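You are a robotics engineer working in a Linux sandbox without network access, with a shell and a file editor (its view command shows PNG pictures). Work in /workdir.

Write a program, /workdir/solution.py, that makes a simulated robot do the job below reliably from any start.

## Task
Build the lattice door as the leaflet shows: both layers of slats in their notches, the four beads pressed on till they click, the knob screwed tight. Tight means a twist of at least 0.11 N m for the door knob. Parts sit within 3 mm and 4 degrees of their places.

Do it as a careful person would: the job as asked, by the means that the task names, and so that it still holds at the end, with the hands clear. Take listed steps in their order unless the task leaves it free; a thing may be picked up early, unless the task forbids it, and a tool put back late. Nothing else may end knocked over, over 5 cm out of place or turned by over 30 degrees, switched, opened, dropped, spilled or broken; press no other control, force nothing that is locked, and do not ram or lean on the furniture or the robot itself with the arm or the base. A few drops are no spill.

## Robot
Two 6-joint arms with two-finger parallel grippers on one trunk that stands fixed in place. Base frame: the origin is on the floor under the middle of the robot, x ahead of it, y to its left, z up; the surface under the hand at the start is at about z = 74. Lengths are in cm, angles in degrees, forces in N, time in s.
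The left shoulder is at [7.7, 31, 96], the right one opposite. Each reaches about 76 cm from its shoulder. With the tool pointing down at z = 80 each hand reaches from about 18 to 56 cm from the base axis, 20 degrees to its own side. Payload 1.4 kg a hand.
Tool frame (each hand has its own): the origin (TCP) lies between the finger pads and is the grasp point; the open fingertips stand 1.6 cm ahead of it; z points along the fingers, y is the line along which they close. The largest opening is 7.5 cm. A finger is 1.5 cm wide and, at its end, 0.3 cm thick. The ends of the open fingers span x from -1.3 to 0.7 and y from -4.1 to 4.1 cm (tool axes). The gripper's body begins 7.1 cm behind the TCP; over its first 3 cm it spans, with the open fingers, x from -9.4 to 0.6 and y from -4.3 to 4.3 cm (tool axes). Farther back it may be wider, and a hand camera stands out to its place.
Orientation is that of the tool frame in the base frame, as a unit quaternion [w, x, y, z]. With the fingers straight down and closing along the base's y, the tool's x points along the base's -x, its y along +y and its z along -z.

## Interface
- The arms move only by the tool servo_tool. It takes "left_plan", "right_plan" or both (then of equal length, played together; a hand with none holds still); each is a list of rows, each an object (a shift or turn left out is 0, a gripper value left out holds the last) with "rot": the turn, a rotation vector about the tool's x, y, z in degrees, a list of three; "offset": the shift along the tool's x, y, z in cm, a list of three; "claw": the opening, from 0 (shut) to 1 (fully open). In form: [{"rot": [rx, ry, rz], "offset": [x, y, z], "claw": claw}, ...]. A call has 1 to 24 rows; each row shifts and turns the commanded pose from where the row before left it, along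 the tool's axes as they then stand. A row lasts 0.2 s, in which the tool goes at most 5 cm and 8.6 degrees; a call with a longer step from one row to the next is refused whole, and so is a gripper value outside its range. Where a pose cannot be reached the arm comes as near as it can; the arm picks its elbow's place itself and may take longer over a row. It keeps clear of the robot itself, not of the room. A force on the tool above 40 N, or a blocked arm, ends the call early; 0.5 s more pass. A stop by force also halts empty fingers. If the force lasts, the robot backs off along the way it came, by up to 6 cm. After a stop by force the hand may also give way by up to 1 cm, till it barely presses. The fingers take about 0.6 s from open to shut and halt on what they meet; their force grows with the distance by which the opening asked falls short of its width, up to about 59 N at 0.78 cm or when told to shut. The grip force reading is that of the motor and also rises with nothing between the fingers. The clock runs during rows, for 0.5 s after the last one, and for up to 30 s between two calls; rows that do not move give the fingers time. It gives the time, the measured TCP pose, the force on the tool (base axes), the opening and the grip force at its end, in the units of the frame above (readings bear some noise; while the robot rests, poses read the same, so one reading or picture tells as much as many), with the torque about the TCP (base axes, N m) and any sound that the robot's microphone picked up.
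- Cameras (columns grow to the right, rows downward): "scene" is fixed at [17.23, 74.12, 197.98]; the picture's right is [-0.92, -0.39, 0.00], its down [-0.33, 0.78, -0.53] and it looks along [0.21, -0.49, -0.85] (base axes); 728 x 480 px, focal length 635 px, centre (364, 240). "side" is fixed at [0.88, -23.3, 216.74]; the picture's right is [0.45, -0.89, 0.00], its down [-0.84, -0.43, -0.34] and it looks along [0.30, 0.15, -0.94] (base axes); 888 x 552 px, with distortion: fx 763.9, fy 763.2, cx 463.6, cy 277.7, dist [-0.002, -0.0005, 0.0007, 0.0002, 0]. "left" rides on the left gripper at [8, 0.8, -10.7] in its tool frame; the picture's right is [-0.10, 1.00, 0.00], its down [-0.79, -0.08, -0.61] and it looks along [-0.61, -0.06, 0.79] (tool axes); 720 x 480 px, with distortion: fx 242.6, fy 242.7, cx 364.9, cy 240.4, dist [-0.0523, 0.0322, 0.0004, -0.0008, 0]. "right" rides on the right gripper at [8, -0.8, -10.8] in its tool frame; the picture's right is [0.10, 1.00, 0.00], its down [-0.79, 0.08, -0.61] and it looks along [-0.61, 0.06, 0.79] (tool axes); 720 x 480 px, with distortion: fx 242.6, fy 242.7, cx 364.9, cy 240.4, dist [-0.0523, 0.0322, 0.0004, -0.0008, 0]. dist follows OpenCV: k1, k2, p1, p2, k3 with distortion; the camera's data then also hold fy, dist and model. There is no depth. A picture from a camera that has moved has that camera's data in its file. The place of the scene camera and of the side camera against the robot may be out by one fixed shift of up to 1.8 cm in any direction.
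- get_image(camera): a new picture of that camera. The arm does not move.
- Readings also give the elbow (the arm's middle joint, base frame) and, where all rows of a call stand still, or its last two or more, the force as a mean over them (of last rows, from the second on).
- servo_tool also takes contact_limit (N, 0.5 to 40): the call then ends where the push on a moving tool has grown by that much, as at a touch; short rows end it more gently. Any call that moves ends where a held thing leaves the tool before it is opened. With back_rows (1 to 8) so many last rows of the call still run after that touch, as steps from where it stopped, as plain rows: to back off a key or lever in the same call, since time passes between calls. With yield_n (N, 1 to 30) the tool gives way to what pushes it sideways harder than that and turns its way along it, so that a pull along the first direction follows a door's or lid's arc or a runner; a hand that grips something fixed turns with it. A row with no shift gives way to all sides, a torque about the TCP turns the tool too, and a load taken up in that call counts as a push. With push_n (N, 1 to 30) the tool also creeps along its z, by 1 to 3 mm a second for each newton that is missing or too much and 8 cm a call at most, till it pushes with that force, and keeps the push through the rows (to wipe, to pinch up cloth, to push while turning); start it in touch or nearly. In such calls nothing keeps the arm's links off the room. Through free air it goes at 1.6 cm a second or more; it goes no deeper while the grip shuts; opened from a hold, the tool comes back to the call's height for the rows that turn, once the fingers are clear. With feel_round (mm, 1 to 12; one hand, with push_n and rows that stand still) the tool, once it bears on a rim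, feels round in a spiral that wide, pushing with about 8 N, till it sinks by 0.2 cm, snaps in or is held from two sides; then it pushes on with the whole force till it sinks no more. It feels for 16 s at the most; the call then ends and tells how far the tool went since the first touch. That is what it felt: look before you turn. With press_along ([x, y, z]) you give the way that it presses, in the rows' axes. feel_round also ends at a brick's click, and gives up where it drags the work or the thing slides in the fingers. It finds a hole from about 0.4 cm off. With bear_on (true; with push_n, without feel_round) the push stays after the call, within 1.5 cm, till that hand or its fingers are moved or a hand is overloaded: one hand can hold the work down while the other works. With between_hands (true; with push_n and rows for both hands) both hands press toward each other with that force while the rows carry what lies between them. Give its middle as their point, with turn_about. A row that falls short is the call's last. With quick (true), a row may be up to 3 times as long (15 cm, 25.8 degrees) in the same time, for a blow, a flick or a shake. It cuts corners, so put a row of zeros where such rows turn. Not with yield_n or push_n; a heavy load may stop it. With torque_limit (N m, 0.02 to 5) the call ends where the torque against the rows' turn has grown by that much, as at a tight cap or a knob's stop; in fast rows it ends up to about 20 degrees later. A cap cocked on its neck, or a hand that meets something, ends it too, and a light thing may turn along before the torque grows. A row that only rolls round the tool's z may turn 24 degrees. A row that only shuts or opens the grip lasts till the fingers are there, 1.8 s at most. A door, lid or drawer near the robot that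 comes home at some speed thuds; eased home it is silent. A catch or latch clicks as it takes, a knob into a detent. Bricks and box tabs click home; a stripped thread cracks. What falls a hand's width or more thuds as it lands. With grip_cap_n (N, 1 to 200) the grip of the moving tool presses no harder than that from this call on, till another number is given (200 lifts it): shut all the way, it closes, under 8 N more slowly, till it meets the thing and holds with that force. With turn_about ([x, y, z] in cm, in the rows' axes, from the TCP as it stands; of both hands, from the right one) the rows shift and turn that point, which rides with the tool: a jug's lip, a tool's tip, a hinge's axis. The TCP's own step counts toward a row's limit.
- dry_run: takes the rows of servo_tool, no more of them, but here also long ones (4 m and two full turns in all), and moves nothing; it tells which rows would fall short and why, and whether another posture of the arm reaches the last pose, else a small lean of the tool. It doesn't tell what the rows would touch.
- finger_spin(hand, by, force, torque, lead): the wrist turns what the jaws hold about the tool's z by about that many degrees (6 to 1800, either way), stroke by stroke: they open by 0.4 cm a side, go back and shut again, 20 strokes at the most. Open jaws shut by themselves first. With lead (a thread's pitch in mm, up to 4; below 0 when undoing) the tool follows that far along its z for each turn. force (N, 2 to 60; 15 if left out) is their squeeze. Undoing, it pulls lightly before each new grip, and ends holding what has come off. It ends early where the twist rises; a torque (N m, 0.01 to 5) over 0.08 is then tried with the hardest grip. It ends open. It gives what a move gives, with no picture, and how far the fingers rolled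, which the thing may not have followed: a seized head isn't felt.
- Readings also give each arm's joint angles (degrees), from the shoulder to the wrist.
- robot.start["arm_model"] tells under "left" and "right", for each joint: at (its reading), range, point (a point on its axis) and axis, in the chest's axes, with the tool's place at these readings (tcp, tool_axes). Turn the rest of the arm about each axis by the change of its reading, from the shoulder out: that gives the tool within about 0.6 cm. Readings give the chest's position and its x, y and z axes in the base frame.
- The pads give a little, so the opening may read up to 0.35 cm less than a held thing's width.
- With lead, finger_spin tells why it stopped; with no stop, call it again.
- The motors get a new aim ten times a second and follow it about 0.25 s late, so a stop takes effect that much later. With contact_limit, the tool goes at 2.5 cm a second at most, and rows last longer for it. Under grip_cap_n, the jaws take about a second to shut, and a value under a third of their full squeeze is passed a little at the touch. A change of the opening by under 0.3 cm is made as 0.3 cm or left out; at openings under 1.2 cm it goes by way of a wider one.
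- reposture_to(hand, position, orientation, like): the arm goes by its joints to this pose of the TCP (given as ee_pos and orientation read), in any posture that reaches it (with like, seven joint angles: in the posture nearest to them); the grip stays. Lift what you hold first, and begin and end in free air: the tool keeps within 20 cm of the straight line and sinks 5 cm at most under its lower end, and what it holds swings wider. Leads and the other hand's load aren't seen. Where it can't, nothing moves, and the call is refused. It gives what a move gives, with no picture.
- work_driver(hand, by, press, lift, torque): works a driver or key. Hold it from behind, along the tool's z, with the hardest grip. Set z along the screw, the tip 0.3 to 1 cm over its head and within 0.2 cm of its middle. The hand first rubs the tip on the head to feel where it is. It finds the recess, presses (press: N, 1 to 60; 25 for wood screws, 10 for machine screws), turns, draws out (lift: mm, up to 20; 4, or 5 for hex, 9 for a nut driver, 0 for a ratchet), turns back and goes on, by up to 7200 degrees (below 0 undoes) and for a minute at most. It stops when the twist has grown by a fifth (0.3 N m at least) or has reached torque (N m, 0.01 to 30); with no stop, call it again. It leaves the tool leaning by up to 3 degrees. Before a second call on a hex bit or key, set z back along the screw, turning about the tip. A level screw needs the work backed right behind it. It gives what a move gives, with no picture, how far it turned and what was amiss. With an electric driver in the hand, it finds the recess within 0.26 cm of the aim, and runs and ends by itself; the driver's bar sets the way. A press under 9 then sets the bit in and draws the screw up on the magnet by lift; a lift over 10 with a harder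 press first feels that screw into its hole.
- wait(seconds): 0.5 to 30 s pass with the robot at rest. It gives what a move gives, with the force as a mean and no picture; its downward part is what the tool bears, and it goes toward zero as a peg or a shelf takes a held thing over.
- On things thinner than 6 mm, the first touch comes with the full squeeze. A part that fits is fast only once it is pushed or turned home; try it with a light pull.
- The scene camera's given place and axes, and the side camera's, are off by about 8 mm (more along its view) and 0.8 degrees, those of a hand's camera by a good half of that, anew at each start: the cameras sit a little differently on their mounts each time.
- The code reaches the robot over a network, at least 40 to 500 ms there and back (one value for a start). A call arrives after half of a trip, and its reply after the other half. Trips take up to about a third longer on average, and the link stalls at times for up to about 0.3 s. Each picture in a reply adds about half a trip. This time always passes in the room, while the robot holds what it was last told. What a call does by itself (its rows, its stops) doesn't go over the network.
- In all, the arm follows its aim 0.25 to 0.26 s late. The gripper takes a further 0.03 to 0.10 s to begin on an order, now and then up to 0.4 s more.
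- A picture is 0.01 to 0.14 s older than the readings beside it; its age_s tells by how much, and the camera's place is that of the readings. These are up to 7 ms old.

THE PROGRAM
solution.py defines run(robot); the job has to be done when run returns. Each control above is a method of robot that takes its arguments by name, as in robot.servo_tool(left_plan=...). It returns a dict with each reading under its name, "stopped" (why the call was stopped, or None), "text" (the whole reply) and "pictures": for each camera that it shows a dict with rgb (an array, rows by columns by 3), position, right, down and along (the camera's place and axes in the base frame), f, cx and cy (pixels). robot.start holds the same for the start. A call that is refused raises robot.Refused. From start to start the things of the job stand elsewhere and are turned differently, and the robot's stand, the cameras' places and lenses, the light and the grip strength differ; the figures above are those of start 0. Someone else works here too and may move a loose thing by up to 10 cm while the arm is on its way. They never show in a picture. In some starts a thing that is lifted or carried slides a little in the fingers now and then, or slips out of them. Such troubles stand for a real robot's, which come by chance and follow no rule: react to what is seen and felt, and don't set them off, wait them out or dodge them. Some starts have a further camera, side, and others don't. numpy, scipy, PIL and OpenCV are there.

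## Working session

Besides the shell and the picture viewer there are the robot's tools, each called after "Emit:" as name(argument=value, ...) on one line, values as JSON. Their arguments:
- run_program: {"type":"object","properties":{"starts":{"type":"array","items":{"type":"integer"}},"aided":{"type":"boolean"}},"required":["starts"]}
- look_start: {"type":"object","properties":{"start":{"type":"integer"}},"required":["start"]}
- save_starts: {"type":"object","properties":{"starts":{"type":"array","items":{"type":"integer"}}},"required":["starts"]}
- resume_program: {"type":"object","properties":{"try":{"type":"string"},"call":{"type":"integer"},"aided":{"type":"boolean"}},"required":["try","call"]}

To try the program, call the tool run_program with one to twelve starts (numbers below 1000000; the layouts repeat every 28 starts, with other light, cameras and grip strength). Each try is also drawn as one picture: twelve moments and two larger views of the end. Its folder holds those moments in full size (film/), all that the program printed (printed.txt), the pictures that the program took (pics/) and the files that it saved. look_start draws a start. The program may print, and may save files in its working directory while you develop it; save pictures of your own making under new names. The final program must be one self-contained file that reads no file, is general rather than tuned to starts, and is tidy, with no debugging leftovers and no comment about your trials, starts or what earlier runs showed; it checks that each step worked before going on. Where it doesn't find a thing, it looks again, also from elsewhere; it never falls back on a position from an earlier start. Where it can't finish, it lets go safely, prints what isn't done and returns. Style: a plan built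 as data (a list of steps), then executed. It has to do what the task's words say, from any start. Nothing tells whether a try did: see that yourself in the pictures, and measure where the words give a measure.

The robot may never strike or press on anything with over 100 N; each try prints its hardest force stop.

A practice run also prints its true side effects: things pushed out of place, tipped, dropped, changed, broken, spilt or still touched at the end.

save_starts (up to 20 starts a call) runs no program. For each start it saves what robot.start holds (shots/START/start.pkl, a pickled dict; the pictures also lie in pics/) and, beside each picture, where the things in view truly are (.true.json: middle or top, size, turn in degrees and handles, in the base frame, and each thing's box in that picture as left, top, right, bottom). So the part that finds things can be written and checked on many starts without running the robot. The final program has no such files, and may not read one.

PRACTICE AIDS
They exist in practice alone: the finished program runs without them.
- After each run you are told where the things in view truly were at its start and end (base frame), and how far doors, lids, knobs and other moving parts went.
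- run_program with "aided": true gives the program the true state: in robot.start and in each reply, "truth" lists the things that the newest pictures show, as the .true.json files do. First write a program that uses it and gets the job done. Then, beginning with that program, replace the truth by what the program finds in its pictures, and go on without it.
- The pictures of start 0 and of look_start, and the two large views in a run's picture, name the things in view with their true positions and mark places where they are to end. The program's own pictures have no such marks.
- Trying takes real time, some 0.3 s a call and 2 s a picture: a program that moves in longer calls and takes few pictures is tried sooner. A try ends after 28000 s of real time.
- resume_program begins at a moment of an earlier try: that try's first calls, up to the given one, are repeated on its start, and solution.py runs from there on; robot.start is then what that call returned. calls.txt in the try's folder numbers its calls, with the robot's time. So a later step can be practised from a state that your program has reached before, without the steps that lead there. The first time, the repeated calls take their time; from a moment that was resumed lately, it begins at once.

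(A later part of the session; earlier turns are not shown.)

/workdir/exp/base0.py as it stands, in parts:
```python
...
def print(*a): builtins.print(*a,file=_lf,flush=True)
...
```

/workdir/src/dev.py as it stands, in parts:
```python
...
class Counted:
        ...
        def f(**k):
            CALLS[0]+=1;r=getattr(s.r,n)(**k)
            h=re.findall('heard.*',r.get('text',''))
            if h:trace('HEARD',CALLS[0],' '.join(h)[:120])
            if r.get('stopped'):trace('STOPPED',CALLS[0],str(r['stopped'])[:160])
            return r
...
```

Emit:
run_program(starts=[318])

```text
start 318: the program ran to its end; ended at 1056 s after 682 calls; force stops 0; side effects: none; picture: runs/049_start318/film.png
truly, at the start (base frame, cm): door frame middle [42.0, -3.1, 75.8], turned 90.0 degrees; long slat middle [39.9, 15.5, 74.4], turned -3.0 degrees; medium slat middle [43.6, 21.8, 74.4], turned -6.0 degrees; medium slat middle [53.7, 49.0, 74.4], turned -172.0 degrees; short slat middle [26.6, 30.0, 74.4], turned 112.0 degrees; short slat middle [53.2, 27.5, 74.4], turned 6.0 degrees; long slat middle [46.8, -22.5, 74.4], turned -4.0 degrees; medium slat middle [37.9, -27.5, 74.4], turned -1.0 degrees; medium slat middle [44.0, -33.5, 74.4], turned 0.0 degrees; short slat middle [42.8, -38.7, 74.4], turned 171.0 degrees; short slat middle [72.1, -28.4, 74.4], turned -84.0 degrees; long bead middle [46.6, 32.2, 74.5], turned 2.0 degrees; short bead middle [48.6, 38.6, 74.5], turned -86.0 degrees; long bead middle [42.6, -43.7, 74.5], turned -2.0 degrees; short bead middle [44.3, -55.2, 74.5], turned 70.0 degrees; door knob middle [36.6, 47.8, 75.2], turned 114.0 degrees
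truly, at the end (base frame, cm): door frame middle [37.3, -3.1, 75.8], turned 101.0 degrees; long slat middle [37.4, -3.5, 75.2], turned -34.0 degrees; medium slat middle [35.1, -6.8, 75.2], turned -34.0 degrees; medium slat middle [53.7, 49.0, 74.4], turned -172.0 degrees; short slat middle [26.6, 30.0, 74.4], turned 112.0 degrees; short slat middle [41.8, 3.2, 75.2], turned -34.0 degrees; long slat middle [37.1, -19.0, 74.4], turned 11.0 degrees; medium slat middle [38.0, -27.6, 74.4], turned -1.0 degrees; medium slat middle [39.6, -0.1, 75.2], turned -34.0 degrees; short slat middle [32.9, -10.1, 75.2], turned 146.0 degrees; short slat middle [72.1, -28.4, 74.4], turned -84.0 degrees; long bead middle [46.6, 32.2, 74.5], turned 2.0 degrees; short bead middle [48.6, 38.6, 74.5], turned -86.0 degrees; long bead middle [42.6, -43.7, 74.5], turned -2.0 degrees; short bead middle [44.3, -55.2, 74.5], turned 70.0 degrees; door knob middle [36.6, 47.8, 75.2], turned 114.0 degrees
find the frame and the parts: the door frame has moved
lay one upper long slat: stopped in row 9 (right hand): the held thing left the tool; the commanded pose is now the measured one
lay one upper long slat: the fingers do not come down beside the long slat
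lay one upper long slat: the fingers do not come down beside the long slat
lay one upper long slat: the fingers do not come down beside the long slat
lay one upper long slat: the fingers do not come down beside the long slat
lay one upper long slat: the fingers do not come down beside the long slat
lay one upper long slat: the fingers do not come down beside the long slat
lay one upper long slat: the fingers do not come down beside the long slat
lay one upper long slat: the fingers do not come down beside the long slat
lay one upper long slat: the fingers do not come down beside the long slat
Not done: lay one upper long slat; lay one upper medium slat; lay one upper medium slat; lay one upper short slat; lay one upper short slat; press on one long bead; press on one long bead; press on one short bead; press on one short bead; bring the stud within reach; screw the knob tight
```

```bash
cd /workdir && grep -n -E "TROUBLE|=====|CHECKPOINT|SHOVE|fallen|RETRIEVE|RAKE|door search|STOPPED|HEARD|SECOND|bar fit|^door " runs/049_start318/log.txt | cut -c1-220 | head -150
```

```text
13:door search 0.93 758 [41.75 -3.76 74.59] 89.12
48:door search 0.87 836 [35.14 -2.94 73.71] 95.10
76:TROUBLE find the frame and the parts Traceback (most recent call last):
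100:door search 0.89 712 [34.15 -5.52 74.72] 91.45
136:door search 0.89 834 [35.06 -2.93 73.68] 95.13
180:door [34.71 -4.97] 92.56 [array([ 0.08,  0.8 , -0.22,  1.87,  0.21,  0.86, -0.67, -0.21,  0.56,  0.04, -0.  , -0.19,  0.91,  0.45,  0.1 , -0.84,  0.17,  0.09,  0.29]), array([ 0.05,  0.83,  0.39,  3.  , -0.43,  2.38,
181:CHECKPOINT 0 call 110 t 166.60
182:SHOVE [4.79 0.21 0.  ] right 1.03 [ 0.11 -0.99 -0.07] [ 0.11  0.08 -0.99]
186:door fit 0.88 693 [ 0.01 -0.07  0.05 -0.22 -0.06 -0.13]
218:door search 0.92 810 [38.41 -4.9  73.94] 92.33
236:CHECKPOINT 1 call 144 t 223.90
238:===== lower long slat [0. 0.] long slat [40.01 15.51] 1.31 left [ 7.3   0.    1.72 -0.    5.   -0.  ]
242:bar fit [0.9, 0.14] [-0.09 -0.05  0.    0.    0.    0.47]
253:door fit 0.85 578 [ 0.01 -0.02  0.07 -0.   -0.07  0.04]
272:door fit 0.80 612 [-0.04  0.03  0.03 -0.04  0.18  0.12]
277:door fit 0.80 612 [ 0.02 -0.09  0.07 -0.53 -0.01  0.09]
279:CHECKPOINT 2 call 171 t 276.50
281:===== lower medium slat [-2.83  2.83] medium slat [43.62 21.77] 0.99 left [ 3.41  0.    1.72 -0.   10.   -0.  ]
284:bar fit [0.99, 0.41] [-0.02 -0.16  0.    0.    0.    0.1 ]
295:door fit 0.79 512 [ 0.13 -0.03  0.08 -0.09 -0.12  0.06]
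319:door fit 0.79 628 [-0.15  0.14  0.08 -0.2   0.32 -0.24]
324:door fit 0.84 458 [-0.09 -0.01  0.14 -0.42 -0.1  -0.05]
326:CHECKPOINT 3 call 200 t 330.90
328:===== lower medium slat [ 2.83 -2.83] medium slat [ 44.24 -33.48] 0.83 right [ 3.41  0.    1.72 -0.   10.   -0.  ]
332:bar fit [0.96, 0.39] [ 0.1   0.08  0.    0.    0.   -0.  ]
343:door fit 0.78 657 [ 0.25 -0.08  0.05 -0.31 -0.27  0.06]
362:door fit 0.87 363 [-0.15  0.06  0.14  0.01 -0.12 -0.05]
366:door fit 0.88 320 [ 0.03 -0.07  0.11  0.05 -0.29 -0.02]
368:CHECKPOINT 4 call 226 t 376.50
370:===== lower short slat [-5.66  5.66] short slat [ 42.92 -38.58] 1.03 right [-0.7   0.    1.72 -0.    5.   -0.  ]
373:bar fit [0.94, 0.36] [-0.19  0.32  0.    0.    0.   -1.21]
384:door fit 0.79 628 [ 0.06  0.09 -0.02 -0.15 -0.25  0.34]
403:door fit 0.88 825 [-0.14 -0.05 -0.02  0.16  0.08 -0.31]
407:door fit 0.80 712 [ 0.11 -0.05  0.02 -0.17 -0.31 -0.21]
409:CHECKPOINT 5 call 251 t 420.30
411:===== lower short slat [ 5.66 -5.66] short slat [53.46 27.43] 1.74 left [-0.49  0.    1.72 -0.   15.   -0.  ]
415:bar fit [0.99, 0.37] [-0.07 -0.17  0.    0.    0.   -0.08]
427:door fit 0.82 592 [-0.02  0.12  0.07 -0.23  0.08  0.11]
446:door fit 0.78 380 [0.07 0.11 0.09 0.12 0.14 0.28]
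451:door fit 0.88 846 [-0.14 -0.09  0.09 -0.51  0.03  0.1 ]
453:CHECKPOINT 6 call 279 t 470.40
455:===== upper long slat [0. 0.] long slat [ 46.91 -22.37] 0.93 right [ 7.3   0.    1.72 -0.    5.   -0.  ]
460:bar fit [0.93, 0.16] [-0.01  0.1   0.    0.    0.    0.44]
467:STOPPED 289 stopped in row 9 (right hand): the held thing left the tool; the commanded pose is now the measured one
469:TROUBLE lay one upper long slat ], **how))
493:fallen long slat 0.43 0.04 [44.56  3.2  76.51] -79.75
520:door search 0.92 983 [37.59 -3.01 73.89] 98.11
533:===== upper long slat [0. 0.] long slat [ 41.76 -17.96]
534:RAKE right Kind(name='long slat', size=(28.6, 1.8, 0.9)) 35.30 [ 57.73 -15.49  75.6 ] [ 0.33  0.09 -0.94] [-6.52 -1.03  0.  ]
537:bar fit [0.61, 0.48] [-0.07  0.15  0.    0.    0.   -0.42]
569:door search 0.83 898 [37.55 -3.12 73.95] 98.10
583:===== upper long slat [0. 0.] long slat [ 37.09 -18.85] 11.06 right [ 12.49   0.     1.72  -0.   -15.    -0.  ] SPOT long slat [ 49.5 -35. ] 180.00
586:bar fit [0.9, 0.3] [0.1  0.1  0.   0.   0.   0.25]
590:TROUBLE lay one upper long slat ~~~^^^^^^^
634:door search 0.85 895 [37.53 -3.11 73.9 ] 97.98
647:===== upper long slat [0. 0.] long slat [ 37.12 -18.88]
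648:RAKE right Kind(name='long slat', size=(28.6, 1.8, 0.9)) 34.26 [ 24.24 -17.44  75.67] [-0.17 -0.12 -0.98] [ 2.43 -9.73  0.  ]
651:bar fit [0.85, 0.42] [-0.11  0.08  0.    0.    0.    0.39]
684:door search 0.84 888 [37.41 -3.5  73.92] 101.59
698:===== upper long slat [0. 0.] long slat [ 37.34 -19.01] 9.28 right [ 12.49   0.     1.72  -0.   -15.    -0.  ] SPOT long slat [ 49.5 -35. ] 180.00
701:bar fit [0.77, 0.46] [0.27 0.13 0.   0.   0.   0.06]
705:TROUBLE lay one upper long slat ~~~^^^^^^^
749:door search 0.82 893 [37.38 -3.54 73.93] 101.50
763:===== upper long slat [0. 0.] long slat [ 37.28 -19.02] 8.03 right [ 12.49   0.     1.72  -0.   -15.    -0.  ] SPOT long slat [ 49.5 -35. ] 180.00
766:bar fit [0.76, 0.44] [0.22 0.06 0.   0.   0.   0.12]
770:TROUBLE lay one upper long slat ~~~^^^^^^^
814:door search 0.85 890 [37.42 -3.58 73.92] 101.45
827:===== upper long slat [0. 0.] long slat [ 37.24 -19.05] 8.06 right [ 12.49   0.     1.72  -0.   -15.    -0.  ] SPOT long slat [ 49.5 -35. ] 180.00
830:bar fit [0.77, 0.44] [0.21 0.09 0.   0.   0.   0.13]
834:TROUBLE lay one upper long slat ~~~^^^^^^^
878:door search 0.78 893 [37.4  -3.57 73.98] 101.48
897:===== upper long slat [0. 0.] long slat [ 37.31 -19.01] 9.25 right [ 12.49   0.     1.72  -0.   -15.    -0.  ] SPOT long slat [ 49.5 -35. ] 180.00
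900:bar fit [0.77, 0.46] [0.28 0.06 0.   0.   0.   0.09]
904:TROUBLE lay one upper long slat ~~~^^^^^^^
948:door search 0.84 888 [37.35 -3.64 73.91] 101.39
962:===== upper long slat [0. 0.] long slat [ 37.29 -19.28] 8.57 right [ 12.49   0.     1.72  -0.   -15.    -0.  ] SPOT long slat [ 49.5 -35. ] 180.00
965:bar fit [0.76, 0.44] [ 0.2  -0.15  0.    0.    0.    0.15]
969:TROUBLE lay one upper long slat ~~~^^^^^^^
1013:door search 0.89 983 [37.49 -3.51 73.93] 101.36
1031:===== upper long slat [0. 0.] long slat [ 37.24 -19.06] 8.01 right [ 12.49   0.     1.72  -0.   -15.    -0.  ] SPOT long slat [ 49.5 -35. ] 180.00
1034:bar fit [0.77, 0.46] [0.16 0.09 0.   0.   0.   0.05]
1038:TROUBLE lay one upper long slat ~~~^^^^^^^
1082:door search 0.83 889 [37.36 -3.62 73.92] 101.32
1101:===== upper long slat [0. 0.] long slat [ 37.23 -19.2 ] 7.57 right [ 12.49   0.     1.72  -0.   -15.    -0.  ] SPOT long slat [ 49.5 -35. ] 180.00
1104:bar fit [0.76, 0.44] [ 0.11 -0.04  0.    0.    0.    0.02]
1108:TROUBLE lay one upper long slat ~~~^^^^^^^
1152:door search 0.82 893 [37.31 -3.55 73.94] 101.40
1170:===== upper long slat [0. 0.] long slat [ 37.18 -19.03] 9.37 right [ 12.49   0.     1.72  -0.   -15.    -0.  ] SPOT long slat [ 49.5 -35. ] 180.00
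1173:bar fit [0.77, 0.45] [ 0.13  0.18  0.    0.    0.   -0.02]
1177:TROUBLE lay one upper long slat ~~~^^^^^^^
```

View /workdir/runs/049_start318/film.png

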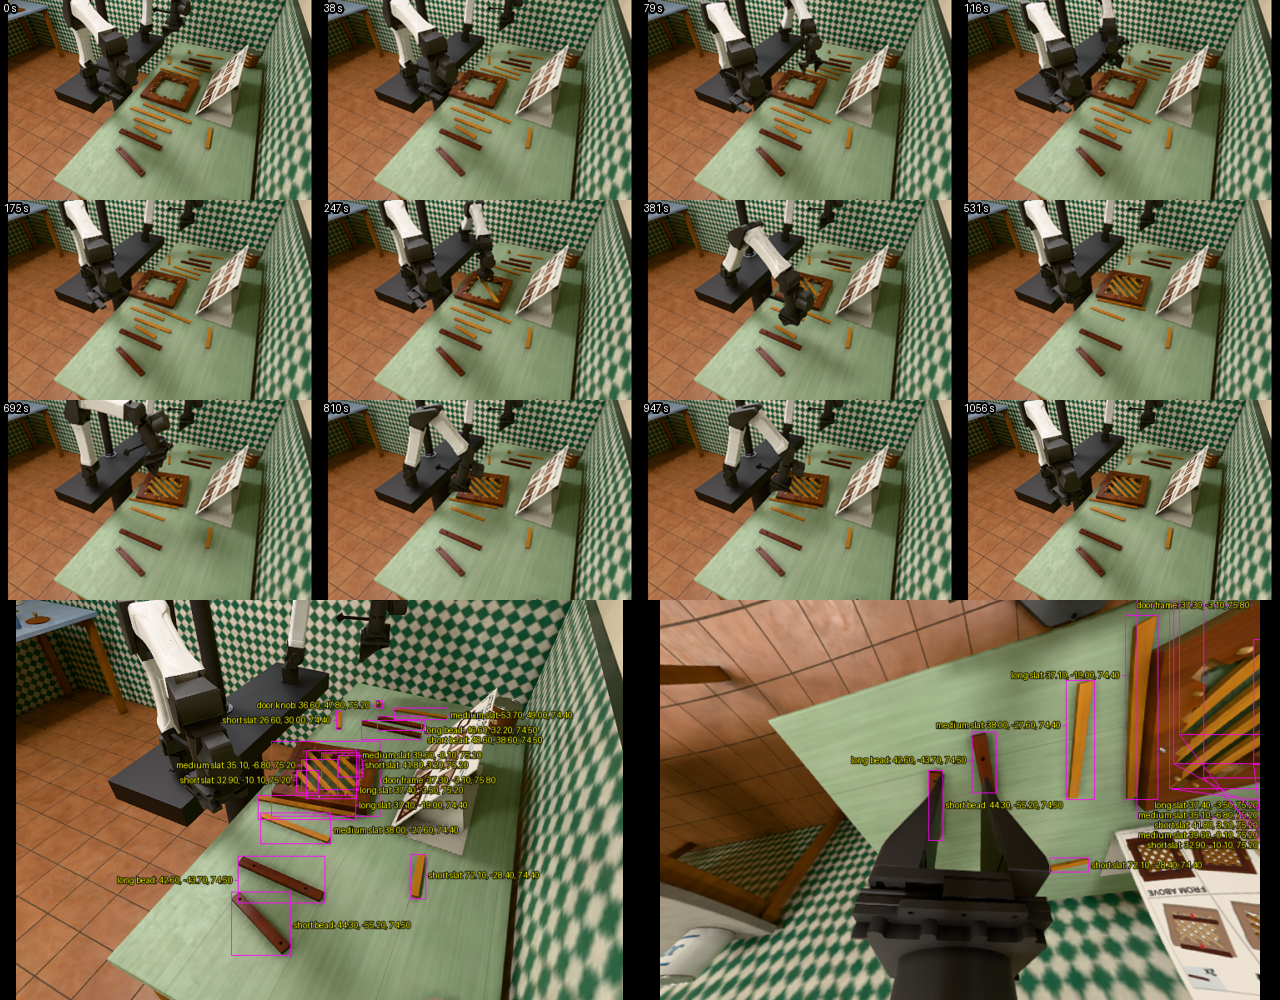

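```bash
cd /workdir && sed -n 453,470p runs/049_start318/log.txt | cut -c1-260; sed -n 278,296p runs/049_start318/calls.txt | cut -c1-200; ls runs/049_start318/pics | grep png | awk -F_ '$1>275 && $1<305'; cat src/p5_reach.py
```

```text
CHECKPOINT 6 call 279 t 470.40
costs [1.02]
===== upper long slat [0. 0.] long slat [ 46.91 -22.37] 0.93 right [ 7.3   0.    1.72 -0.    5.   -0.  ]
left t 476 at [38.14 36.48 91.33] lag [ 0.17 -0.13 -0.14] [ 0.25 -0.15  0.29] w 2.90 
left t 479 at [28.05 45.08 94.95] lag [ 0.05  0.08 -0.05] [0.01 0.14 0.23] w 2.90 
right t 482 at [ 39.59 -21.79  82.62] lag [-0.03  0.   -0.1 ] [-0.47 -0.16  0.08] w 2.90 
view 90 right
bar fit [0.93, 0.16] [-0.01  0.1   0.    0.    0.    0.44]
right t 483 at [ 39.68 -22.    77.29] lag [ 0.06 -0.04  0.09] [-0.14 -0.51  0.04] w 2.90 
right t 485 at [ 39.71 -21.93  75.81] lag [0.08 0.03 0.11] [-0.03 -0.39 -0.08] w 2.90 
right t 486 at [ 39.68 -21.95  75.77] lag [0.05 0.01 0.06] [ 0.09 -0.17 -0.08] w 1.70 
right t 488 at [ 39.39 -22.01  82.42] lag [-0.24 -0.06 -0.32] [ 0.22  0.64 -0.1 ] w 1.70 
view 91 right
load fit 0.93 [-0.08 -0.02 -0.01] gain 0.06 [-0.11 -0.24 -0.38]
STOPPED 289 stopped in row 9 (right hand): the held thing left the tool; the commanded pose is now the measured one
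right t 490 at [ 34.19 -14.66  83.09] lag [-1.29 -6.92 -0.24] [ 3.51  1.86 17.73] w 0.00 stopped in row 9 (right hand): the held thing left the tool; the commanded pose is now the measured one
TROUBLE lay one upper long slat ], **how))
    ~~~~~~~~~~~~~~~~~^^^^^^^^^^^^^^^^^^^^^^^^^^^^^^^^^^^^^^^^^^^^^^^^^^^^^^^^^^^^^^
278 470.4 s servo_tool
279 470.5 s get_image
280 476.1 s servo_tool
281 478.9 s servo_tool
282 481.7 s servo_tool
283 481.8 s get_image
284 483.1 s servo_tool
285 484.9 s servo_tool
286 485.8 s servo_tool
287 487.6 s servo_tool
288 487.7 s get_image
289 490.0 s servo_tool
290 490.7 s servo_tool
291 491.7 s servo_tool
292 492.5 s servo_tool
293 493.5 s servo_tool
294 494.4 s servo_tool
295 497.8 s servo_tool
296 497.8 s get_image
288_right.png
290_right.png
294_left.png
300_left.png
303_left.png
# ---------------------------------------------------------------- reach

CARRY = 7.0
PARK = {side: hand_pose(28, 45 * side, 95, 20 * side) for side in (1, -1)}
# Points of the hand in tool axes: those that can meet the room, with their radii ...
HAND = np.array([(-9.4, 4.3, -5.4), (-9.4, -4.3, -5.4), (0.6, 4.6, -5.4), (0.6, -4.6, -5.4), (8, 0, -10.7)])
HAND_RADII = np.array([0.05, 0.05, 0.05, 0.05, 3.0])
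# ... and those that the robot keeps off its own plate, with how far.
GUARDED = np.array([(-9.2, 4.3, -2.7), (-9.2, -4.3, -2.7), (0.6, 4.6, -2.7), (0.6, -4.6, -2.7), (8, 0, -10.7), (0, 0, TIP)])
GUARDED_RADII = np.array([3.7, 3.7, 3.7, 3.7, 4.9, 3.0])


def spine(kind):
    """Points along the underside of a part."""
    return vec(np.linspace(-0.5, 0.5, 9) * kind.size[0], 0, 0)


def to_plate(points, radii=0):
    return (norm(np.maximum(abs(points) - PLATE, 0), axis=-1) - radii).min(-1)


def lifting(solid):
    """The shifts that lift a part off the table, first out from under the robot's plate."""
    near = solid[abs(solid[:, 1]) < PLATE[1] + 8, 0].min(initial=100)
    outward = max(PLATE[0] + 4 - near, 0)
    return pose([(0, 0, 1.6), (outward, 0, 1.8), (outward, 0, CARRY)])


def azimuth_of(side, points):
    offsets = points - shoulder(side)
    return np.degrees(np.arctan2(offsets[..., 1], offsets[..., 0]))


class Reach:
    """Tells how much room a hand has at its poses, and finds ways between them."""

    def __init__(self, door, table):
        self.door, self.table = door, table
        if table:
            knobs = [footprint(part.solid, 2.5) for part in table.parts if part.kind in KNOBS]
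            self.to_high = distance_to(np.any(knobs + [footprint(door.solid)], axis=0))
            self.to_low = distance_to(np.any([footprint(thing.solid) for thing in table.parts + [door]], axis=0))

    def room(self, arm, tools, load=None):
        """The least margin in cm to the arm's limits, the robot and the things around; load is in tool axes."""
        q, slack = arm.joints_for(tools)
        hand = apply(tools, HAND)
        limits = [slack - 0.8, (np.minimum(q - JOINT_LOW, JOINT_HIGH - q).min(-1) - 4) / 3,
                  to_plate(apply(forward(arm.side, q), GUARDED), GUARDED_RADII),
                  norm((hand[..., -1, :] - shoulder(arm.side))[..., :2], axis=-1) - 9.5]
        margins = [np.min(limits, axis=0) - arm.caution]
        if self.table:
            under = cells(hand)
            floor = np.select([self.to_high[under] < HAND_RADII + 1, self.to_low[under] < HAND_RADII + 4], [PIN_TOP + 0.2, 1.3], 0.6)
            margins.append(3 * (hand[..., 2] - HAND_RADII - TABLE - floor).min(-1))
            margins.append((self.table.to_tall[under] - HAND_RADII - 1.5).min(-1))
            if load is not None:
                load = apply(tools, load)
                margins += [to_plate(load) - 2.8, self.table.to_tall[cells(load)].min(-1) - 2]
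        return np.min(margins, axis=0)

    def way(self, arm, start, end, load=None):
        """Poses that swing the hand round its shoulder from start to end, bulging where that needs room."""
        def polar(tool):
            x, y, z = tool[:3, 3] - shoulder(arm.side)
            azimuth, yaw = azimuth_of(arm.side, tool[:3, 3]), np.degrees(np.arctan2(-tool[0, 1], tool[1, 1]))
            tilt = twist(inv(flat(0, 0, 0, yaw)) @ tool @ inv(DOWN))[3:]
            return np.array([np.hypot(x, y), azimuth, z, wrap(yaw - azimuth), *tilt])

        first, last = polar(start), polar(end)
        count = int(max(norm(end[:3, 3] - start[:3, 3]) / 3.2, norm(last[3:] - first[3:]) / 6)) + 2
        share = np.arange(1, count + 1) / count
        outward, upward = grid(np.arange(-14, 15, 2), [0, 3, 6, 10])
        bulge = np.minimum(1.3 * np.sin(np.pi * share), 1)
        radius, azimuth, z, yaw, *tilt = (first + share[:, None] * (last - first)).T
        ways = (pose(shoulder(arm.side)) @ flat(0, 0, 0, azimuth)
                @ flat(radius + outward[:, None] * bulge, 0, z + upward[:, None] * bulge, yaw) @ pose(turn=vec(*tilt)) @ DOWN)
        lack = np.maximum(0.5 - self.room(arm, ways, load)[:, :-1], 0)
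        best = np.argmin(20 * lack.max(1) + 5 * lack.mean(1) + 0.1 * (abs(outward) + upward))
        if lack[best].max() > 0.5: trace("way", count, outward[best], upward[best], "LACK", lack[best].max())
        return ways[best]


def strain(room):
    """The cost of working with so little room."""
    return np.where(room >= 0, 2 / (np.maximum(room, 0) + 0.6), np.inf)


# ---------------------------------------------------------------- choosing grasps

HALF_TURNS = flat(0, 0, 0, [0, 180])
GRIP_PLAY = 1.1
# The middle of the finger pads, in tool axes.
PADS = pose((-0.25, 0, 0))
# A way to take a part, which lies at origin; a bar has its +x end on the camera's side of the hand.
# It goes on either to its place, turned by turn, or to the spot: a Part that tells how to set it down.
Grasp = namedtuple("Grasp", "cost arm part origin tool turn spot")
# Where the shut fingertips come down, and how they move on from there.
Touch = namedtuple("Touch", "cost arm tool shift")


def symmetries(kind):
    return {KNOB: flat(0, 0, 0, np.arange(0, 360, 15)), LYING_KNOB: HALF_TURNS[:1]}.get(kind, HALF_TURNS)


def grasps(kind):
    """Tool poses in a part's axes, where along it the fingertips are, and their costs."""
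    if kind == KNOB:
        lean = np.arange(0, 46, 15)
        return hand_pose(0, 0, 2.4, 180, lean) @ pose((0, 0, -0.75)) @ inv(PADS), np.zeros(len(lean)), lean / 15
    if kind == LYING_KNOB:
        yaw, lean = grid([0, 180], np.arange(-42, 55, 4))
        return hand_pose(0.8, 0, 1.25, yaw, lean) @ pose((0.1, 0, -0.55)), np.zeros(len(yaw)), abs(lean) / 40
    inset, lean = grid(np.arange(1.5, kind.size[0] - 1.4, 0.8), np.arange(-15, 46, 5))
    along = kind.size[0] / 2 - inset
    tools = hand_pose(along + 1.2 * np.sin(np.radians(lean)), 0, 1.72, 180, lean)
    return tools, along, abs(lean - 8) / 15 + abs(inset - 7) / 3


def rests(kind):
    """The ways to set a part down, the better first: each the kind that it then is, with its axes in the present ones."""
    return [(KNOB, LYING)] * (kind == LYING_KNOB) + [(kind, np.eye(4))]


def anchor(kind):
    """How far from its middle a part is held in its place: at its ends or by its pins."""
    return PIN_OFFSET if kind in BEADS else kind.size[0] / 2


def tilted(place, back=0.0, aside=0.0, up=0.0, rise=0.0, swing=0.0):
    """A bar in its seat's axes: the near end drawn back, aside and up, the far end higher still by rise
    and swung round the near one."""
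    span = anchor(place.kind)
    return flat(span - back, aside, up, swing) @ pose(turn=(0, np.degrees(rise / span / 2), 0)) @ pose((-span, 0, 0))


def stages(place):
    """The poses, in its seat's axes, that a part passes on its way in."""
    passed = [np.eye(4), pose((0, 0, CARRY - place.pose[2, 3]))]
    if place.kind == KNOB:
        return passed + list(flat(0, 0, 0, [-50, 50]))
    return passed + [tilted(place, back=1, rise=1.8)] * (place.kind in SLATS)


def strokes(kind):
    """Ways to push a part, in its axes: the point that the fingertips meet, the way out from it, and the part's move.
    A bar swings round its other end or slides along; the knob rolls, and a bar on edge falls over."""
    length, width, height = kind.size
    if kind not in BARS:
        turns = symmetries(KNOB if kind in KNOBS else kind)
        return [(vec(0, 0, height - 0.8) + out * width / 2, out, (*-4 * out, 0, 0, 0), np.zeros(3)) for out in turns[:, :3, 1]]
    swings = [(vec(end * (length / 2 - 1.5), side * width / 2, 0.1), vec(0, side, 0),
               (0, 0, 0, 0, 0, -end * side * angle), vec(-0.4 * end * length, 0, 0))
              for end, side, angle in zip(*grid([1, -1], [1, -1], [20, 40, 60]))]
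    return swings + [(vec(end * length / 2, 0, 0.1), vec(end, 0, 0), (-end * way, 0, 0, 0, 0, 0), np.zeros(3))
                     for end, way in zip(*grid([1, -1], [5, 10]))]


def cheapest(options):
    return min((option for option in options if np.isfinite(option.cost)), key=lambda option: option.cost, default=None)


class Chooser:
    """Weighs the ways to take parts from the table and to bring them to their places."""

    def __init__(self, arms, reach):
        self.arms, self.reach, self.door, self.table = arms, reach, reach.door, reach.table

    def nearer_arm(self, point):
        return min(self.arms, key=lambda arm: norm(shoulder(arm.side) - point))

    def others(self, part, *reserved):
        """The distance to everything else that lies on the table, and to the reserved solids."""
        solids = [self.door.solid, *reserved] + [other.solid for other in self.table.parts if other is not part]
        return distance_to(np.any([footprint(solid) for solid in solids], axis=0))

    def taking(self, arm, kind, origins, tools, others):
        """The costs of these grasps on a part that lies at these origins."""
        poses = origins[..., None, :, :] @ tools
        room = np.minimum(self.reach.room(arm, poses), self.reach.room(arm, raised(poses, CARRY)))
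        fingers = vec(*grid([-1.2, 0.5], np.array([-1, 1]) * (kind.size[1] + GRIP_PLAY + 0.5) / 2, 0.8))
        gap = others[cells(apply(poses, fingers))].min(-1)
        return strain(room) + np.where(gap > 0.2, 5 * np.maximum(1 - gap, 0), np.inf)

    def placing(self, arm, place, door=None):
        """The costs of a part's grasps at a place, for each way round."""
        tools, along, costs = grasps(place.kind)
        seats = ((self.door.pose if door is None else door) @ place.pose @ symmetries(place.kind))[:, None]
        room = np.min([self.reach.room(arm, seats @ stage @ tools) for stage in stages(place)], axis=0)
        fits = (abs(along) <= place.leeway) & (place.kind.size[0] / 2 - along < 9)
        if place.kind == KNOB:
            fits &= tools[:, 2, 2] < -0.99
        return np.where(fits, costs + 2 * strain(room), np.inf)

    def serving(self, arm, kind, place):
        """The costs of a part's grasps for its next move toward the place, if it has one."""
        tools, _, costs = grasps(kind)
        if place is None:
            return costs
        if kind == place.kind:
            return self.placing(arm, place).min(0)
        upright = raised(inv(LYING) @ tools, TABLE)
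        clear = np.minimum(*[(apply(poses, HAND)[..., 2] - HAND_RADII).min(-1) for poses in (upright, raised(tools, TABLE))])
        return strain(3 * (clear - TABLE - 0.6))

    def direct(self, part, place, others):
        """The cheapest grasp that brings a part straight to a place, or None."""
        tools, origins, options = grasps(part.kind)[0], part.pose @ symmetries(part.kind), []
        for arm in self.arms if part.kind == place.kind else []:
            total = self.taking(arm, part.kind, origins, tools, others)[:, None] + self.placing(arm, place)
            end, turn, index = np.unravel_index(total.argmin(), total.shape)
            options.append(Grasp(total.min(), arm, part, origins[end], tools[index], symmetries(part.kind)[turn], None))
        return cheapest(options)

    def spots(self, kind, place, others):
        """Free spots for a part, and the costs of going on from there toward the place, straight or by a detour."""
        spots = flat(*grid(np.arange(22, 60, 2.5), np.arange(-55, 56, 2.5), [TABLE], np.arange(0, 360, 22.5)))
        free = np.min([others, self.table.to_edge, self.table.to_tall - 2], axis=0)
        gap = free[cells(apply(spots, spine(kind)))].min(-1) - kind.size[1] / 2
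        chosen = (gap > 1.6) & (to_plate(apply(spots, spine(kind))) > 4)
        spots, gap, onward = spots[chosen], gap[chosen], []
        for arm in self.arms:
            tools, serving = grasps(kind)[0], self.serving(arm, kind, place)
            best, detour = np.argsort(serving)[:12:3], 25 if np.isfinite(serving).any() else 50
            onward.append((self.taking(arm, kind, spots, tools[best], others) + serving[best]).min(1))
            onward.append(self.taking(arm, kind, spots, tools[:13][::-3 if kind in BARS else 1], others).min(1) + detour)
        costs = np.min(onward, axis=0) + 6 / np.minimum(gap, 6)
        return spots[np.isfinite(costs)], costs[np.isfinite(costs)]

    def putting(self, arm, kind, tool, spots, costs, others):
        """The cheapest of these spots to set down a part that is held by this grasp, and its cost."""
        if not len(spots):
            return np.inf, None
        costs = costs + self.taking(arm, kind, spots, tool[None], others)[:, 0]
        return costs.min(), Part(kind, spots[costs.argmin()])

    def transfer(self, part, place, *reserved):
        """The cheapest grasp that brings a part to a spot from which it can go on, or None."""
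        if part.kind not in BARS + KNOBS:
            return None
        tools, _, costs = grasps(part.kind)
        origins, others, options = part.pose @ symmetries(part.kind), self.others(part, *reserved), []
        takings = [self.taking(arm, part.kind, origins, tools, self.others(part)) + costs for arm in self.arms]
        for kind, axes in rests(part.kind) if np.isfinite(takings).any() else []:
            spots = self.spots(kind, place, others)
            for arm, taking in zip(self.arms, takings):
                if kind != part.kind:
                    taking = taking + self.serving(arm, part.kind, KNOB_PLACE)
                for end, index in zip(*np.unravel_index(np.argsort(taking, axis=None)[:12], taking.shape)):
                    if np.isfinite(taking[end, index]):
                        cost, spot = self.putting(arm, kind, inv(axes) @ tools[index], *spots, others)
                        options.append(Grasp(taking[end, index] + cost, arm, part, origins[end], tools[index], None, spot))
            if cheapest(options):
                break
        return cheapest(options)

    def retrieving(self, part):
        """The cheapest grasp on a bar that lies on top of other things, or None."""
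        tools, _, costs = grasps(part.kind)
        origins, heights = part.pose @ HALF_TURNS, relief(self.door, self.table.parts)
        poses = origins[:, None] @ tools
        beside = np.array([-2, -1, 1, 2]) * 0.4 + np.array([-1, -1, 1, 1]) * part.kind.size[1] / 2
        tips = apply(poses, vec(*grid([-1, 0, 0.5], beside, [TIP])))
        clashes = np.maximum(TABLE + heights[cells(tips)] - tips[..., 2], 0).max(-1)
        options = []
        for arm in self.arms:
            total = strain(np.minimum(*[self.reach.room(arm, raised(poses, up)) for up in (0, CARRY - 3)])) + costs + 20 * clashes
            end, index = np.unravel_index(total.argmin(), total.shape)
            options.append(Grasp(total.min(), arm, part, origins[end], tools[index], None, None))
        return cheapest(options)

    def part_for(self, place):
        """The part for a place, leaving fit parts for the other open places of its kind."""
        places = [place] + [other for other in PLACES if other.kind == place.kind and other not in self.door.filled + [place]]
        parts = [part for part in self.table.parts if part.kind.name.endswith(place.kind.name)]
        if not parts:
            raise Trouble(f"no {place.kind.name} is to be seen")
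        costs = np.zeros((len(places), len(parts)))
        for column, part in enumerate(parts):
            others, nearer = self.others(part), self.nearer_arm(part.pose[:3, 3])
            for row, other in enumerate(places):
                grasp = self.direct(part, other, others)
                detour = 40 + norm(part.pose[:2, 3]) / 10 + min(self.placing(nearer, other).min(), 40)
                costs[row, column] = grasp.cost if grasp else detour
        costs[0] *= 1.1
        trace("costs", costs[0])
        return parts[linear_sum_assignment(costs[:len(parts)])[1][0]]

    def outlook(self, arm, points, direction):
        """The pose from which a hand's camera sees these points best, slanting from this direction."""
        middle = points.mean(0)
        x, y, z, yaw, lean = grid(np.arange(-18, 13, 3), np.arange(-15, 16, 3), TABLE + np.array([9, 13, 17]),
                                  np.arange(-90, 91, 30), [-15, 0, 15, 30])
        tools = hand_pose(middle[0] + x, middle[1] + y, z, azimuth_of(arm.side, middle) + yaw, lean)
        cameras = tools @ arm.mount()
        seen, rays = apply(inv(cameras), points), cameras[:, None, :3, 3] - points
        across, down = (seen[..., i] / np.maximum(seen[..., 2], 0.5) for i in (0, 1))
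        clear = (abs(across) < 1.3) & (abs(down) < 0.85) & ((down < -0.15) | (abs(across) > 0.35 + 0.9 * down))
        slant = (rays @ direction / rays[..., 2]).mean(1)
        turn = norm(twist(inv(arm.goal) @ tools)[:, 3:], axis=1)
        costs = (strain(self.reach.room(arm, tools)) + 40 * (1 - clear.mean(1)) + 8 * abs(slant - 0.6)
                 + norm(rays, axis=-1).max(1) / 4 + turn / 60)
        trace("outlook", costs.min(), clear[costs.argmin()].mean(), slant[costs.argmin()], turn[costs.argmin()])
        return tools[costs.argmin()]

    def touching(self, arm, tip, shift, most_tilt):
        """The cheapest way to set the shut fingertips on this point and to move them by the shift."""
        tilt, roll = grid(np.arange(-min(most_tilt, 24), most_tilt + 1, 4), np.arange(-105, 106, 15))
        tools = hand_pose(*tip, azimuth_of(arm.side, tip), tilt) @ pose((0, 0, -TIP), vec(0, 0, roll))
        room = np.min([self.reach.room(arm, pose(way) @ raised(tools, up)) for way in (0 * shift, shift) for up in (0, CARRY)], axis=0)
        costs = strain(room) + abs(tilt - 8) / 12 + abs(roll) / 90 + 2 * np.maximum(-tools[:, :3, 0] @ shift / (norm(shift) + 1), 0)
        return Touch(costs.min(), arm, tools[costs.argmin()], shift)

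    def awkwardness(self, kind, where, others):
        """How hard it is to take a part that lies there."""
        taking = min(self.taking(arm, kind, where @ symmetries(kind), grasps(kind)[0], others).min() for arm in self.arms)
        return min(taking, 12) + min(norm(apply(where, spine(kind)) - shoulder(arm.side), axis=1).min() for arm in self.arms) / 2

    def raking(self, part):
        """The best stroke that pushes a part to where a hand can take it, or None."""
        others, options = self.others(part), []
        free = np.min([others, self.table.to_edge - 2, self.table.to_tall - 2], axis=0)
        for point, out, move, pivot in strokes(part.kind):
            way = part.pose @ pose(pivot) @ nudge(np.outer([0.4, 0.7, 1], move)) @ pose(-pivot)
            unturned = pose(apply(way[-1], point) - apply(part.pose, point)) @ part.pose
            crowding = np.maximum(2.5 - free[cells(apply(np.array([*way, unturned]), spine(part.kind)))], 0).max(-1)
            cost = self.awkwardness(part.kind, way[-1], others) + 5 * crowding[:-1].mean() + 2 * crowding[-1]
            for behind in (2.4, 1.5, 0.7):
                start, end = apply(part.pose, point + behind * out), apply(way[-1], point + 0.8 * out)
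                for arm in self.arms if others[cells(start)] > 0.9 else []:
                    touch = self.touching(arm, start, end - start, 56)
                    options.append(touch._replace(cost=cost + touch.cost + 4 / behind))
        return cheapest(options)
```

```bash
cd /workdir && cat src/p1_arm.py && cat src/p0_geometry.py && ls runs/049_start318/film && python3 - <<'E'
import cv2,glob,numpy as np
fs=sorted(glob.glob('/workdir/runs/049_start318/pics/*.png'),key=lambda f:int(f.split('/')[-1].split('_')[0]))
fs=[f for f in fs if 280<int(f.split('/')[-1].split('_')[0])<306];print(fs)
ims=[cv2.imread(f) for f in fs[:4]]
cv2.imwrite('/workdir/v/a.png',np.vstack([np.hstack(ims[:2]),np.hstack(ims[2:4])]))
E
```

```text
# ---------------------------------------------------------------- arms

MAX_OPENING = 7.5
TIP = 1.6
# A finger's outline in tool axes: z, thickness, and x of its back edge.
FINGER = np.array([(1.2, 0.37, -0.92), (0.2, 0.53, -1.81), (-0.2, 0.59, -2.06), (-0.8, 0.70, -2.43),
                   (-1.2, 0.81, -2.68), (-3.2, 1.64, -3.93), (-5.2, 2.5, -5.2)])
FINGER_FRONT = 0.55
MOUNT = {"left": pose((7.98, 0.78, -10.72), (-28.46, -31.35, 91.77)),
         "right": pose((7.98, -0.78, -10.80), (-30.55, -27.72, 81.09))}
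# The calibration: six joint zeros, the camera's mount, two wrist sags, the shoulder's two tilts and its shift.
USUAL_ERRORS = np.array([0.1, 0.9, 0.15, 0.2] + [0.0] * 8 + [0.7, 0.5, 0.0, -1.0, 0.17, 0.0, 0.09])
ERROR_SPREAD = np.array([0.5, 0.3, 0.3] + [2.2] * 3 + [0.4] * 6 + [0.2] * 2 + [0.25] * 2 + [0.15] * 3)
# The joints at which the fingertips are where they are read, whatever the joints' zeros.
HOME = inverse(1, hand_pose(38, 30, 90, 0))[0]
# N cm for each degree by which a joint trails its aim.
STIFFNESS = np.array([135] * 3 + [16.5] * 3)


class Arm:
    """One arm. Its goals and its tool are true poses; its aim is what the motors are told."""

    def __init__(self, robot, name, sounds):
        self.robot, self.name, self.sounds = robot, name, sounds
        self.side = 1 if name == "left" else -1
        self.errors = USUAL_ERRORS
        self.held = None
        self.caution = 0.0
        self.read(robot.start)
        self.aim, self.aim_doubt = self.reading, 0.0

    def read(self, reply):
        self.reply = reply
        w, x, y, z = reply[self.name + "_orientation"]
        self.reading = pose(reply[self.name + "_ee_pos"], np.degrees(Rotation.from_quat([x, y, z, w]).as_rotvec()))
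        self.q = inverse(self.side, self.reading)[0]
        self.width = reply[self.name + "_width"]
        self.sounds += re.findall("snap|click|pop", " ".join(re.findall("heard.*", reply["text"])))

    def joint_errors(self, q, errors):
        result = np.zeros(q.shape) + errors[:6]
        result[..., 3] += errors[12] * np.sin(np.radians(q[..., 1:4].sum(-1)))
        result[..., 4] += errors[13] * np.cos(np.radians(q[..., 4]))
        return result

    def footing(self, errors):
        usual, actual = forward(self.side, HOME + [USUAL_ERRORS[:6], errors[:6]])[:, :3, 3]
        return pose(shoulder(self.side) + errors[16:] + usual - actual, (*errors[14:16], 0)) @ pose(-shoulder(self.side))

    def tool_at(self, q, errors=None):
        errors = self.errors if errors is None else errors
        return self.footing(errors) @ forward(self.side, q + self.joint_errors(q, errors))

    def joints_for(self, goals):
        """The joints' readings at these true poses, and how far the arm could still stretch."""
        q, slack = inverse(self.side, inv(self.footing(self.errors)) @ goals)
        return q - self.joint_errors(q - self.joint_errors(q, self.errors), self.errors), slack

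    def mount(self, errors=None):
        return nudge((self.errors if errors is None else errors)[6:12]) @ MOUNT[self.name]

    @property
    def tool(self):
        return self.tool_at(self.q)

    @property
    def goal(self):
        return self.tool_at(inverse(self.side, self.aim)[0])

    def bearing(self, goal, points, forces):
        """The goal to aim at so that the soft arm, held up at this one, pushes with these forces at these points."""
        q, step = self.joints_for(goal)[0], 0.01
        moves = apply(self.tool_at(q + step * np.eye(6)) @ inv(self.tool_at(q)), points) - points
        return self.tool_at(q + (moves * forces).sum((1, 2)) / np.radians(step) / STIFFNESS)

    def steps(self, goals, speed):
        """Rows that lead through the goals, in hundredths as the robot takes them, each with the aim that it ends at."""
        aim, steps = self.aim, []
        for goal in goals:
            end = forward(self.side, self.joints_for(goal)[0])
            change = twist(inv(aim) @ end)
            count = int(max(norm(change[:3]) / speed, norm(change[3:]) / min(8, 2 + 2 * speed))) + 1
            turn = (change[3:] / count).round(2)
            for left in range(count, 0, -1):
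                offset = ((inv(aim) @ end)[:3, 3] / left).round(2)
                aim = aim @ pose(offset, turn)
                steps.append(({"offset": offset.tolist(), "rot": turn.tolist()}, aim))
        return steps

    def follow(self, goals, speed=3.5, rest=1, opening=None, **options):
        """Moves through the goals at speed cm a row. Returns why it stopped early, or None."""
        steps = self.steps(goals, speed)
        steps += [({"offset": [0, 0, 0]}, steps[-1][1] if steps else self.aim)] * rest
        claw = {} if opening is None else {"claw": float(np.clip(opening / MAX_OPENING, 0, 1))}
        for first in range(0, len(steps), 24):
            part = steps[first:first + 24]
            reply = self.robot.servo_tool(**{self.name + "_plan": [dict(row, **claw) for row, _ in part]}, **options)
            self.read(reply)
            self.aim = part[-1][1]
            trace(self.name, "t %.0f" % reply["time_s"], "at", self.tool[:3, 3], "lag", self.reading[:3, 3] - self.aim[:3, 3], twist(inv(self.aim) @ self.reading)[3:], "w", self.width, remark(reply))
            if reply["stopped"] or "out of reach" in reply["text"]:
                self.lose_aim()
                return reply["stopped"] or "the arm fell short"
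        return None

    def move(self, goals, **options):
        reason = self.follow(goals, **options)
        if reason:
            self.caution += 0.5 * ("out of reach" in self.reply["text"])
            raise Trouble(reason)

    def grip(self, opening):
        self.follow([], opening=opening)

    def lose_aim(self):
        """Notes that the robot itself has changed the aim."""
        self.aim, self.aim_doubt = self.reading, 1.0

    def recover_aim(self):
        """In free air, draws a doubtful aim toward the reading, less each time."""
        lag = twist(inv(self.aim) @ self.reading)
        if norm(lag[:3]) > 1:
            self.aim_doubt = 1.0
        self.aim = self.aim @ nudge(self.aim_doubt * lag)
        self.aim_doubt = max(0.6 * self.aim_doubt, min(self.aim_doubt, 0.15))


"""Builds the lattice door: two layers of slats, four beads and the knob.

The hand cameras do the measuring. The door frame serves as the target that
calibrates both arms, and every part is fitted by its edges on the table, in the
fingers and in its place. Lengths are in cm, angles in degrees, poses 4 x 4.
"""
import re
from collections import namedtuple
from functools import cached_property, partial
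from itertools import islice

import cv2
import numpy as np
from numpy.linalg import inv, norm
from scipy.optimize import least_squares, linear_sum_assignment, minimize
from scipy.spatial.transform import Rotation

TABLE = 74.0


class Trouble(Exception):
    """A step did not work out."""


# ---------------------------------------------------------------- poses

def pose(shift=(0, 0, 0), turn=(0, 0, 0)):
    """The pose with this shift and rotation vector; both may be stacks."""
    shift, turn = np.broadcast_arrays(np.array(shift, float), np.array(turn, float))
    result = np.zeros(shift.shape[:-1] + (4, 4))
    turns = Rotation.from_rotvec(np.radians(turn.reshape(-1, 3)))
    result[..., :3, :3] = turns.as_matrix().reshape(shift.shape + (3,))
    result[..., :3, 3] = shift
    result[..., 3, 3] = 1
    return result


def vec(x, y, z):
    return np.stack(np.broadcast_arrays(x, y, z), -1).astype(float)


def flat(x, y, z, yaw):
    return pose(vec(x, y, z), vec(0, 0, yaw))


def raised(poses, height):
    return pose((0, 0, height)) @ poses


def nudge(six):
    return pose(six[..., :3], six[..., 3:])


def twist(m):
    """Shift and rotation vector of a pose, the inverse of nudge."""
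    turn = Rotation.from_matrix(m[..., :3, :3]).as_rotvec()
    return np.concatenate([m[..., :3, 3], np.degrees(turn)], -1)


def apply(m, points):
    shift = m[:3, 3] if m.ndim == 2 else m[..., None, :3, 3]
    return np.asarray(points, float) @ np.swapaxes(m[..., :3, :3], -1, -2) + shift


def yaw_of(m):
    return np.degrees(np.arctan2(m[..., 1, 0], m[..., 0, 0]))


def wrap(angle, period=360):
    return (angle + period / 2) % period - period / 2


def unit(v):
    return v / norm(v, axis=-1, keepdims=True)


def grid(*axes):
    """Every combination of the axes' values, one flat array an axis."""
    return [a.ravel() for a in np.meshgrid(*axes, indexing="ij")]


DOWN = pose(turn=(0, 180, 0))


def hand_pose(x, y, z, yaw, lean=0, bank=0):
    """Fingers down; at yaw 0, lean points them toward +x and bank toward +y."""
    return flat(x, y, z, yaw) @ pose(turn=vec(bank, 0, 0)) @ pose(turn=vec(0, 180 - np.array(lean), 0))


# ---------------------------------------------------------------- kinematics

UPPER_ARM, FOREARM, WRIST, ELBOW_BEND = 26.40, 25.23, 7.4, 13.78
WRIST_TO_TCP = np.array([4.42, 0, 16.63])
# The upper front corner of the plate that carries the shoulders.
PLATE = np.array([15.4, 43.5, 83.5])
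JOINT_LOW = np.array([-148, -88, 2, -88, 2, -118])
JOINT_HIGH = np.array([173, 118, 175, 88, 178, 118])


def shoulder(side):
    """The first joint's place; side is 1 for the left arm and -1 for the right."""
    return np.array([6.0, 30.0 * side, 96.0])


def forward(side, q):
    links = [((0, 0, 0), (0, 0, -side), 0), ((2, 0, 0), (0, 1, 0), 0),
             ((0, 0, UPPER_ARM), (0, 1, 0), -ELBOW_BEND), ((0, 0, FOREARM), (0, 1, 0), ELBOW_BEND),
             ((0, 0, WRIST), (-side, 0, 0), -90), ((0, 0, 0), (0, 0, -side), 0)]
    m = pose(shoulder(side))
    for i, (offset, axis, zero) in enumerate(links):
        m = m @ pose(offset, (q[..., i, None] + zero) * np.array(axis))
    return m @ pose(WRIST_TO_TCP)


def inverse(side, m):
    """The joint angles for tool poses, and how far the arm could still stretch."""
    along = m[..., :3, 2]
    wrist = m[..., :3, 3] - m[..., :3, :3] @ WRIST_TO_TCP - shoulder(side)
    azimuth = np.arctan2(wrist[..., 1], wrist[..., 0])
    out, across = vec(np.cos(azimuth), np.sin(azimuth), 0), vec(-np.sin(azimuth), np.cos(azimuth), 0)
    swing = np.arcsin(np.clip((along * across).sum(-1), -1, 1))
    pitch = np.arctan2((along * out).sum(-1), along[..., 2]) % (2 * np.pi)
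    r = norm(wrist[..., :2], axis=-1) - 2 - WRIST * np.sin(pitch)
    h = wrist[..., 2] - WRIST * np.cos(pitch)
    span = np.hypot(r, h)
    bend = np.arccos(np.clip((span ** 2 - UPPER_ARM ** 2 - FOREARM ** 2) / (2 * UPPER_ARM * FOREARM), -1, 1))
    lift = np.arctan2(r, h) - np.arctan2(FOREARM * np.sin(bend), UPPER_ARM + FOREARM * np.cos(bend))
    hinge = unit(np.cross(along, across))
    roll = np.arctan2((m[..., :3, 1] * hinge).sum(-1), (m[..., :3, 1] * np.cross(hinge, along)).sum(-1))
    q = np.stack([-side * azimuth, lift, bend, pitch - lift - bend, side * swing, -side * roll], -1)
    return np.degrees(q) + [0, 0, ELBOW_BEND, -ELBOW_BEND, 90, 0], UPPER_ARM + FOREARM - span


00_0s.png
01_38s.png
02_79s.png
03_116s.png
04_175s.png
05_247s.png
06_381s.png
07_531s.png
08_692s.png
09_810s.png
10_947s.png
11_1056s.png
['/workdir/runs/049_start318/pics/288_right.png', '/workdir/runs/049_start318/pics/290_right.png', '/workdir/runs/049_start318/pics/294_left.png', '/workdir/runs/049_start318/pics/300_left.png', '/workdir/runs/049_start318/pics/303_left.png']
```

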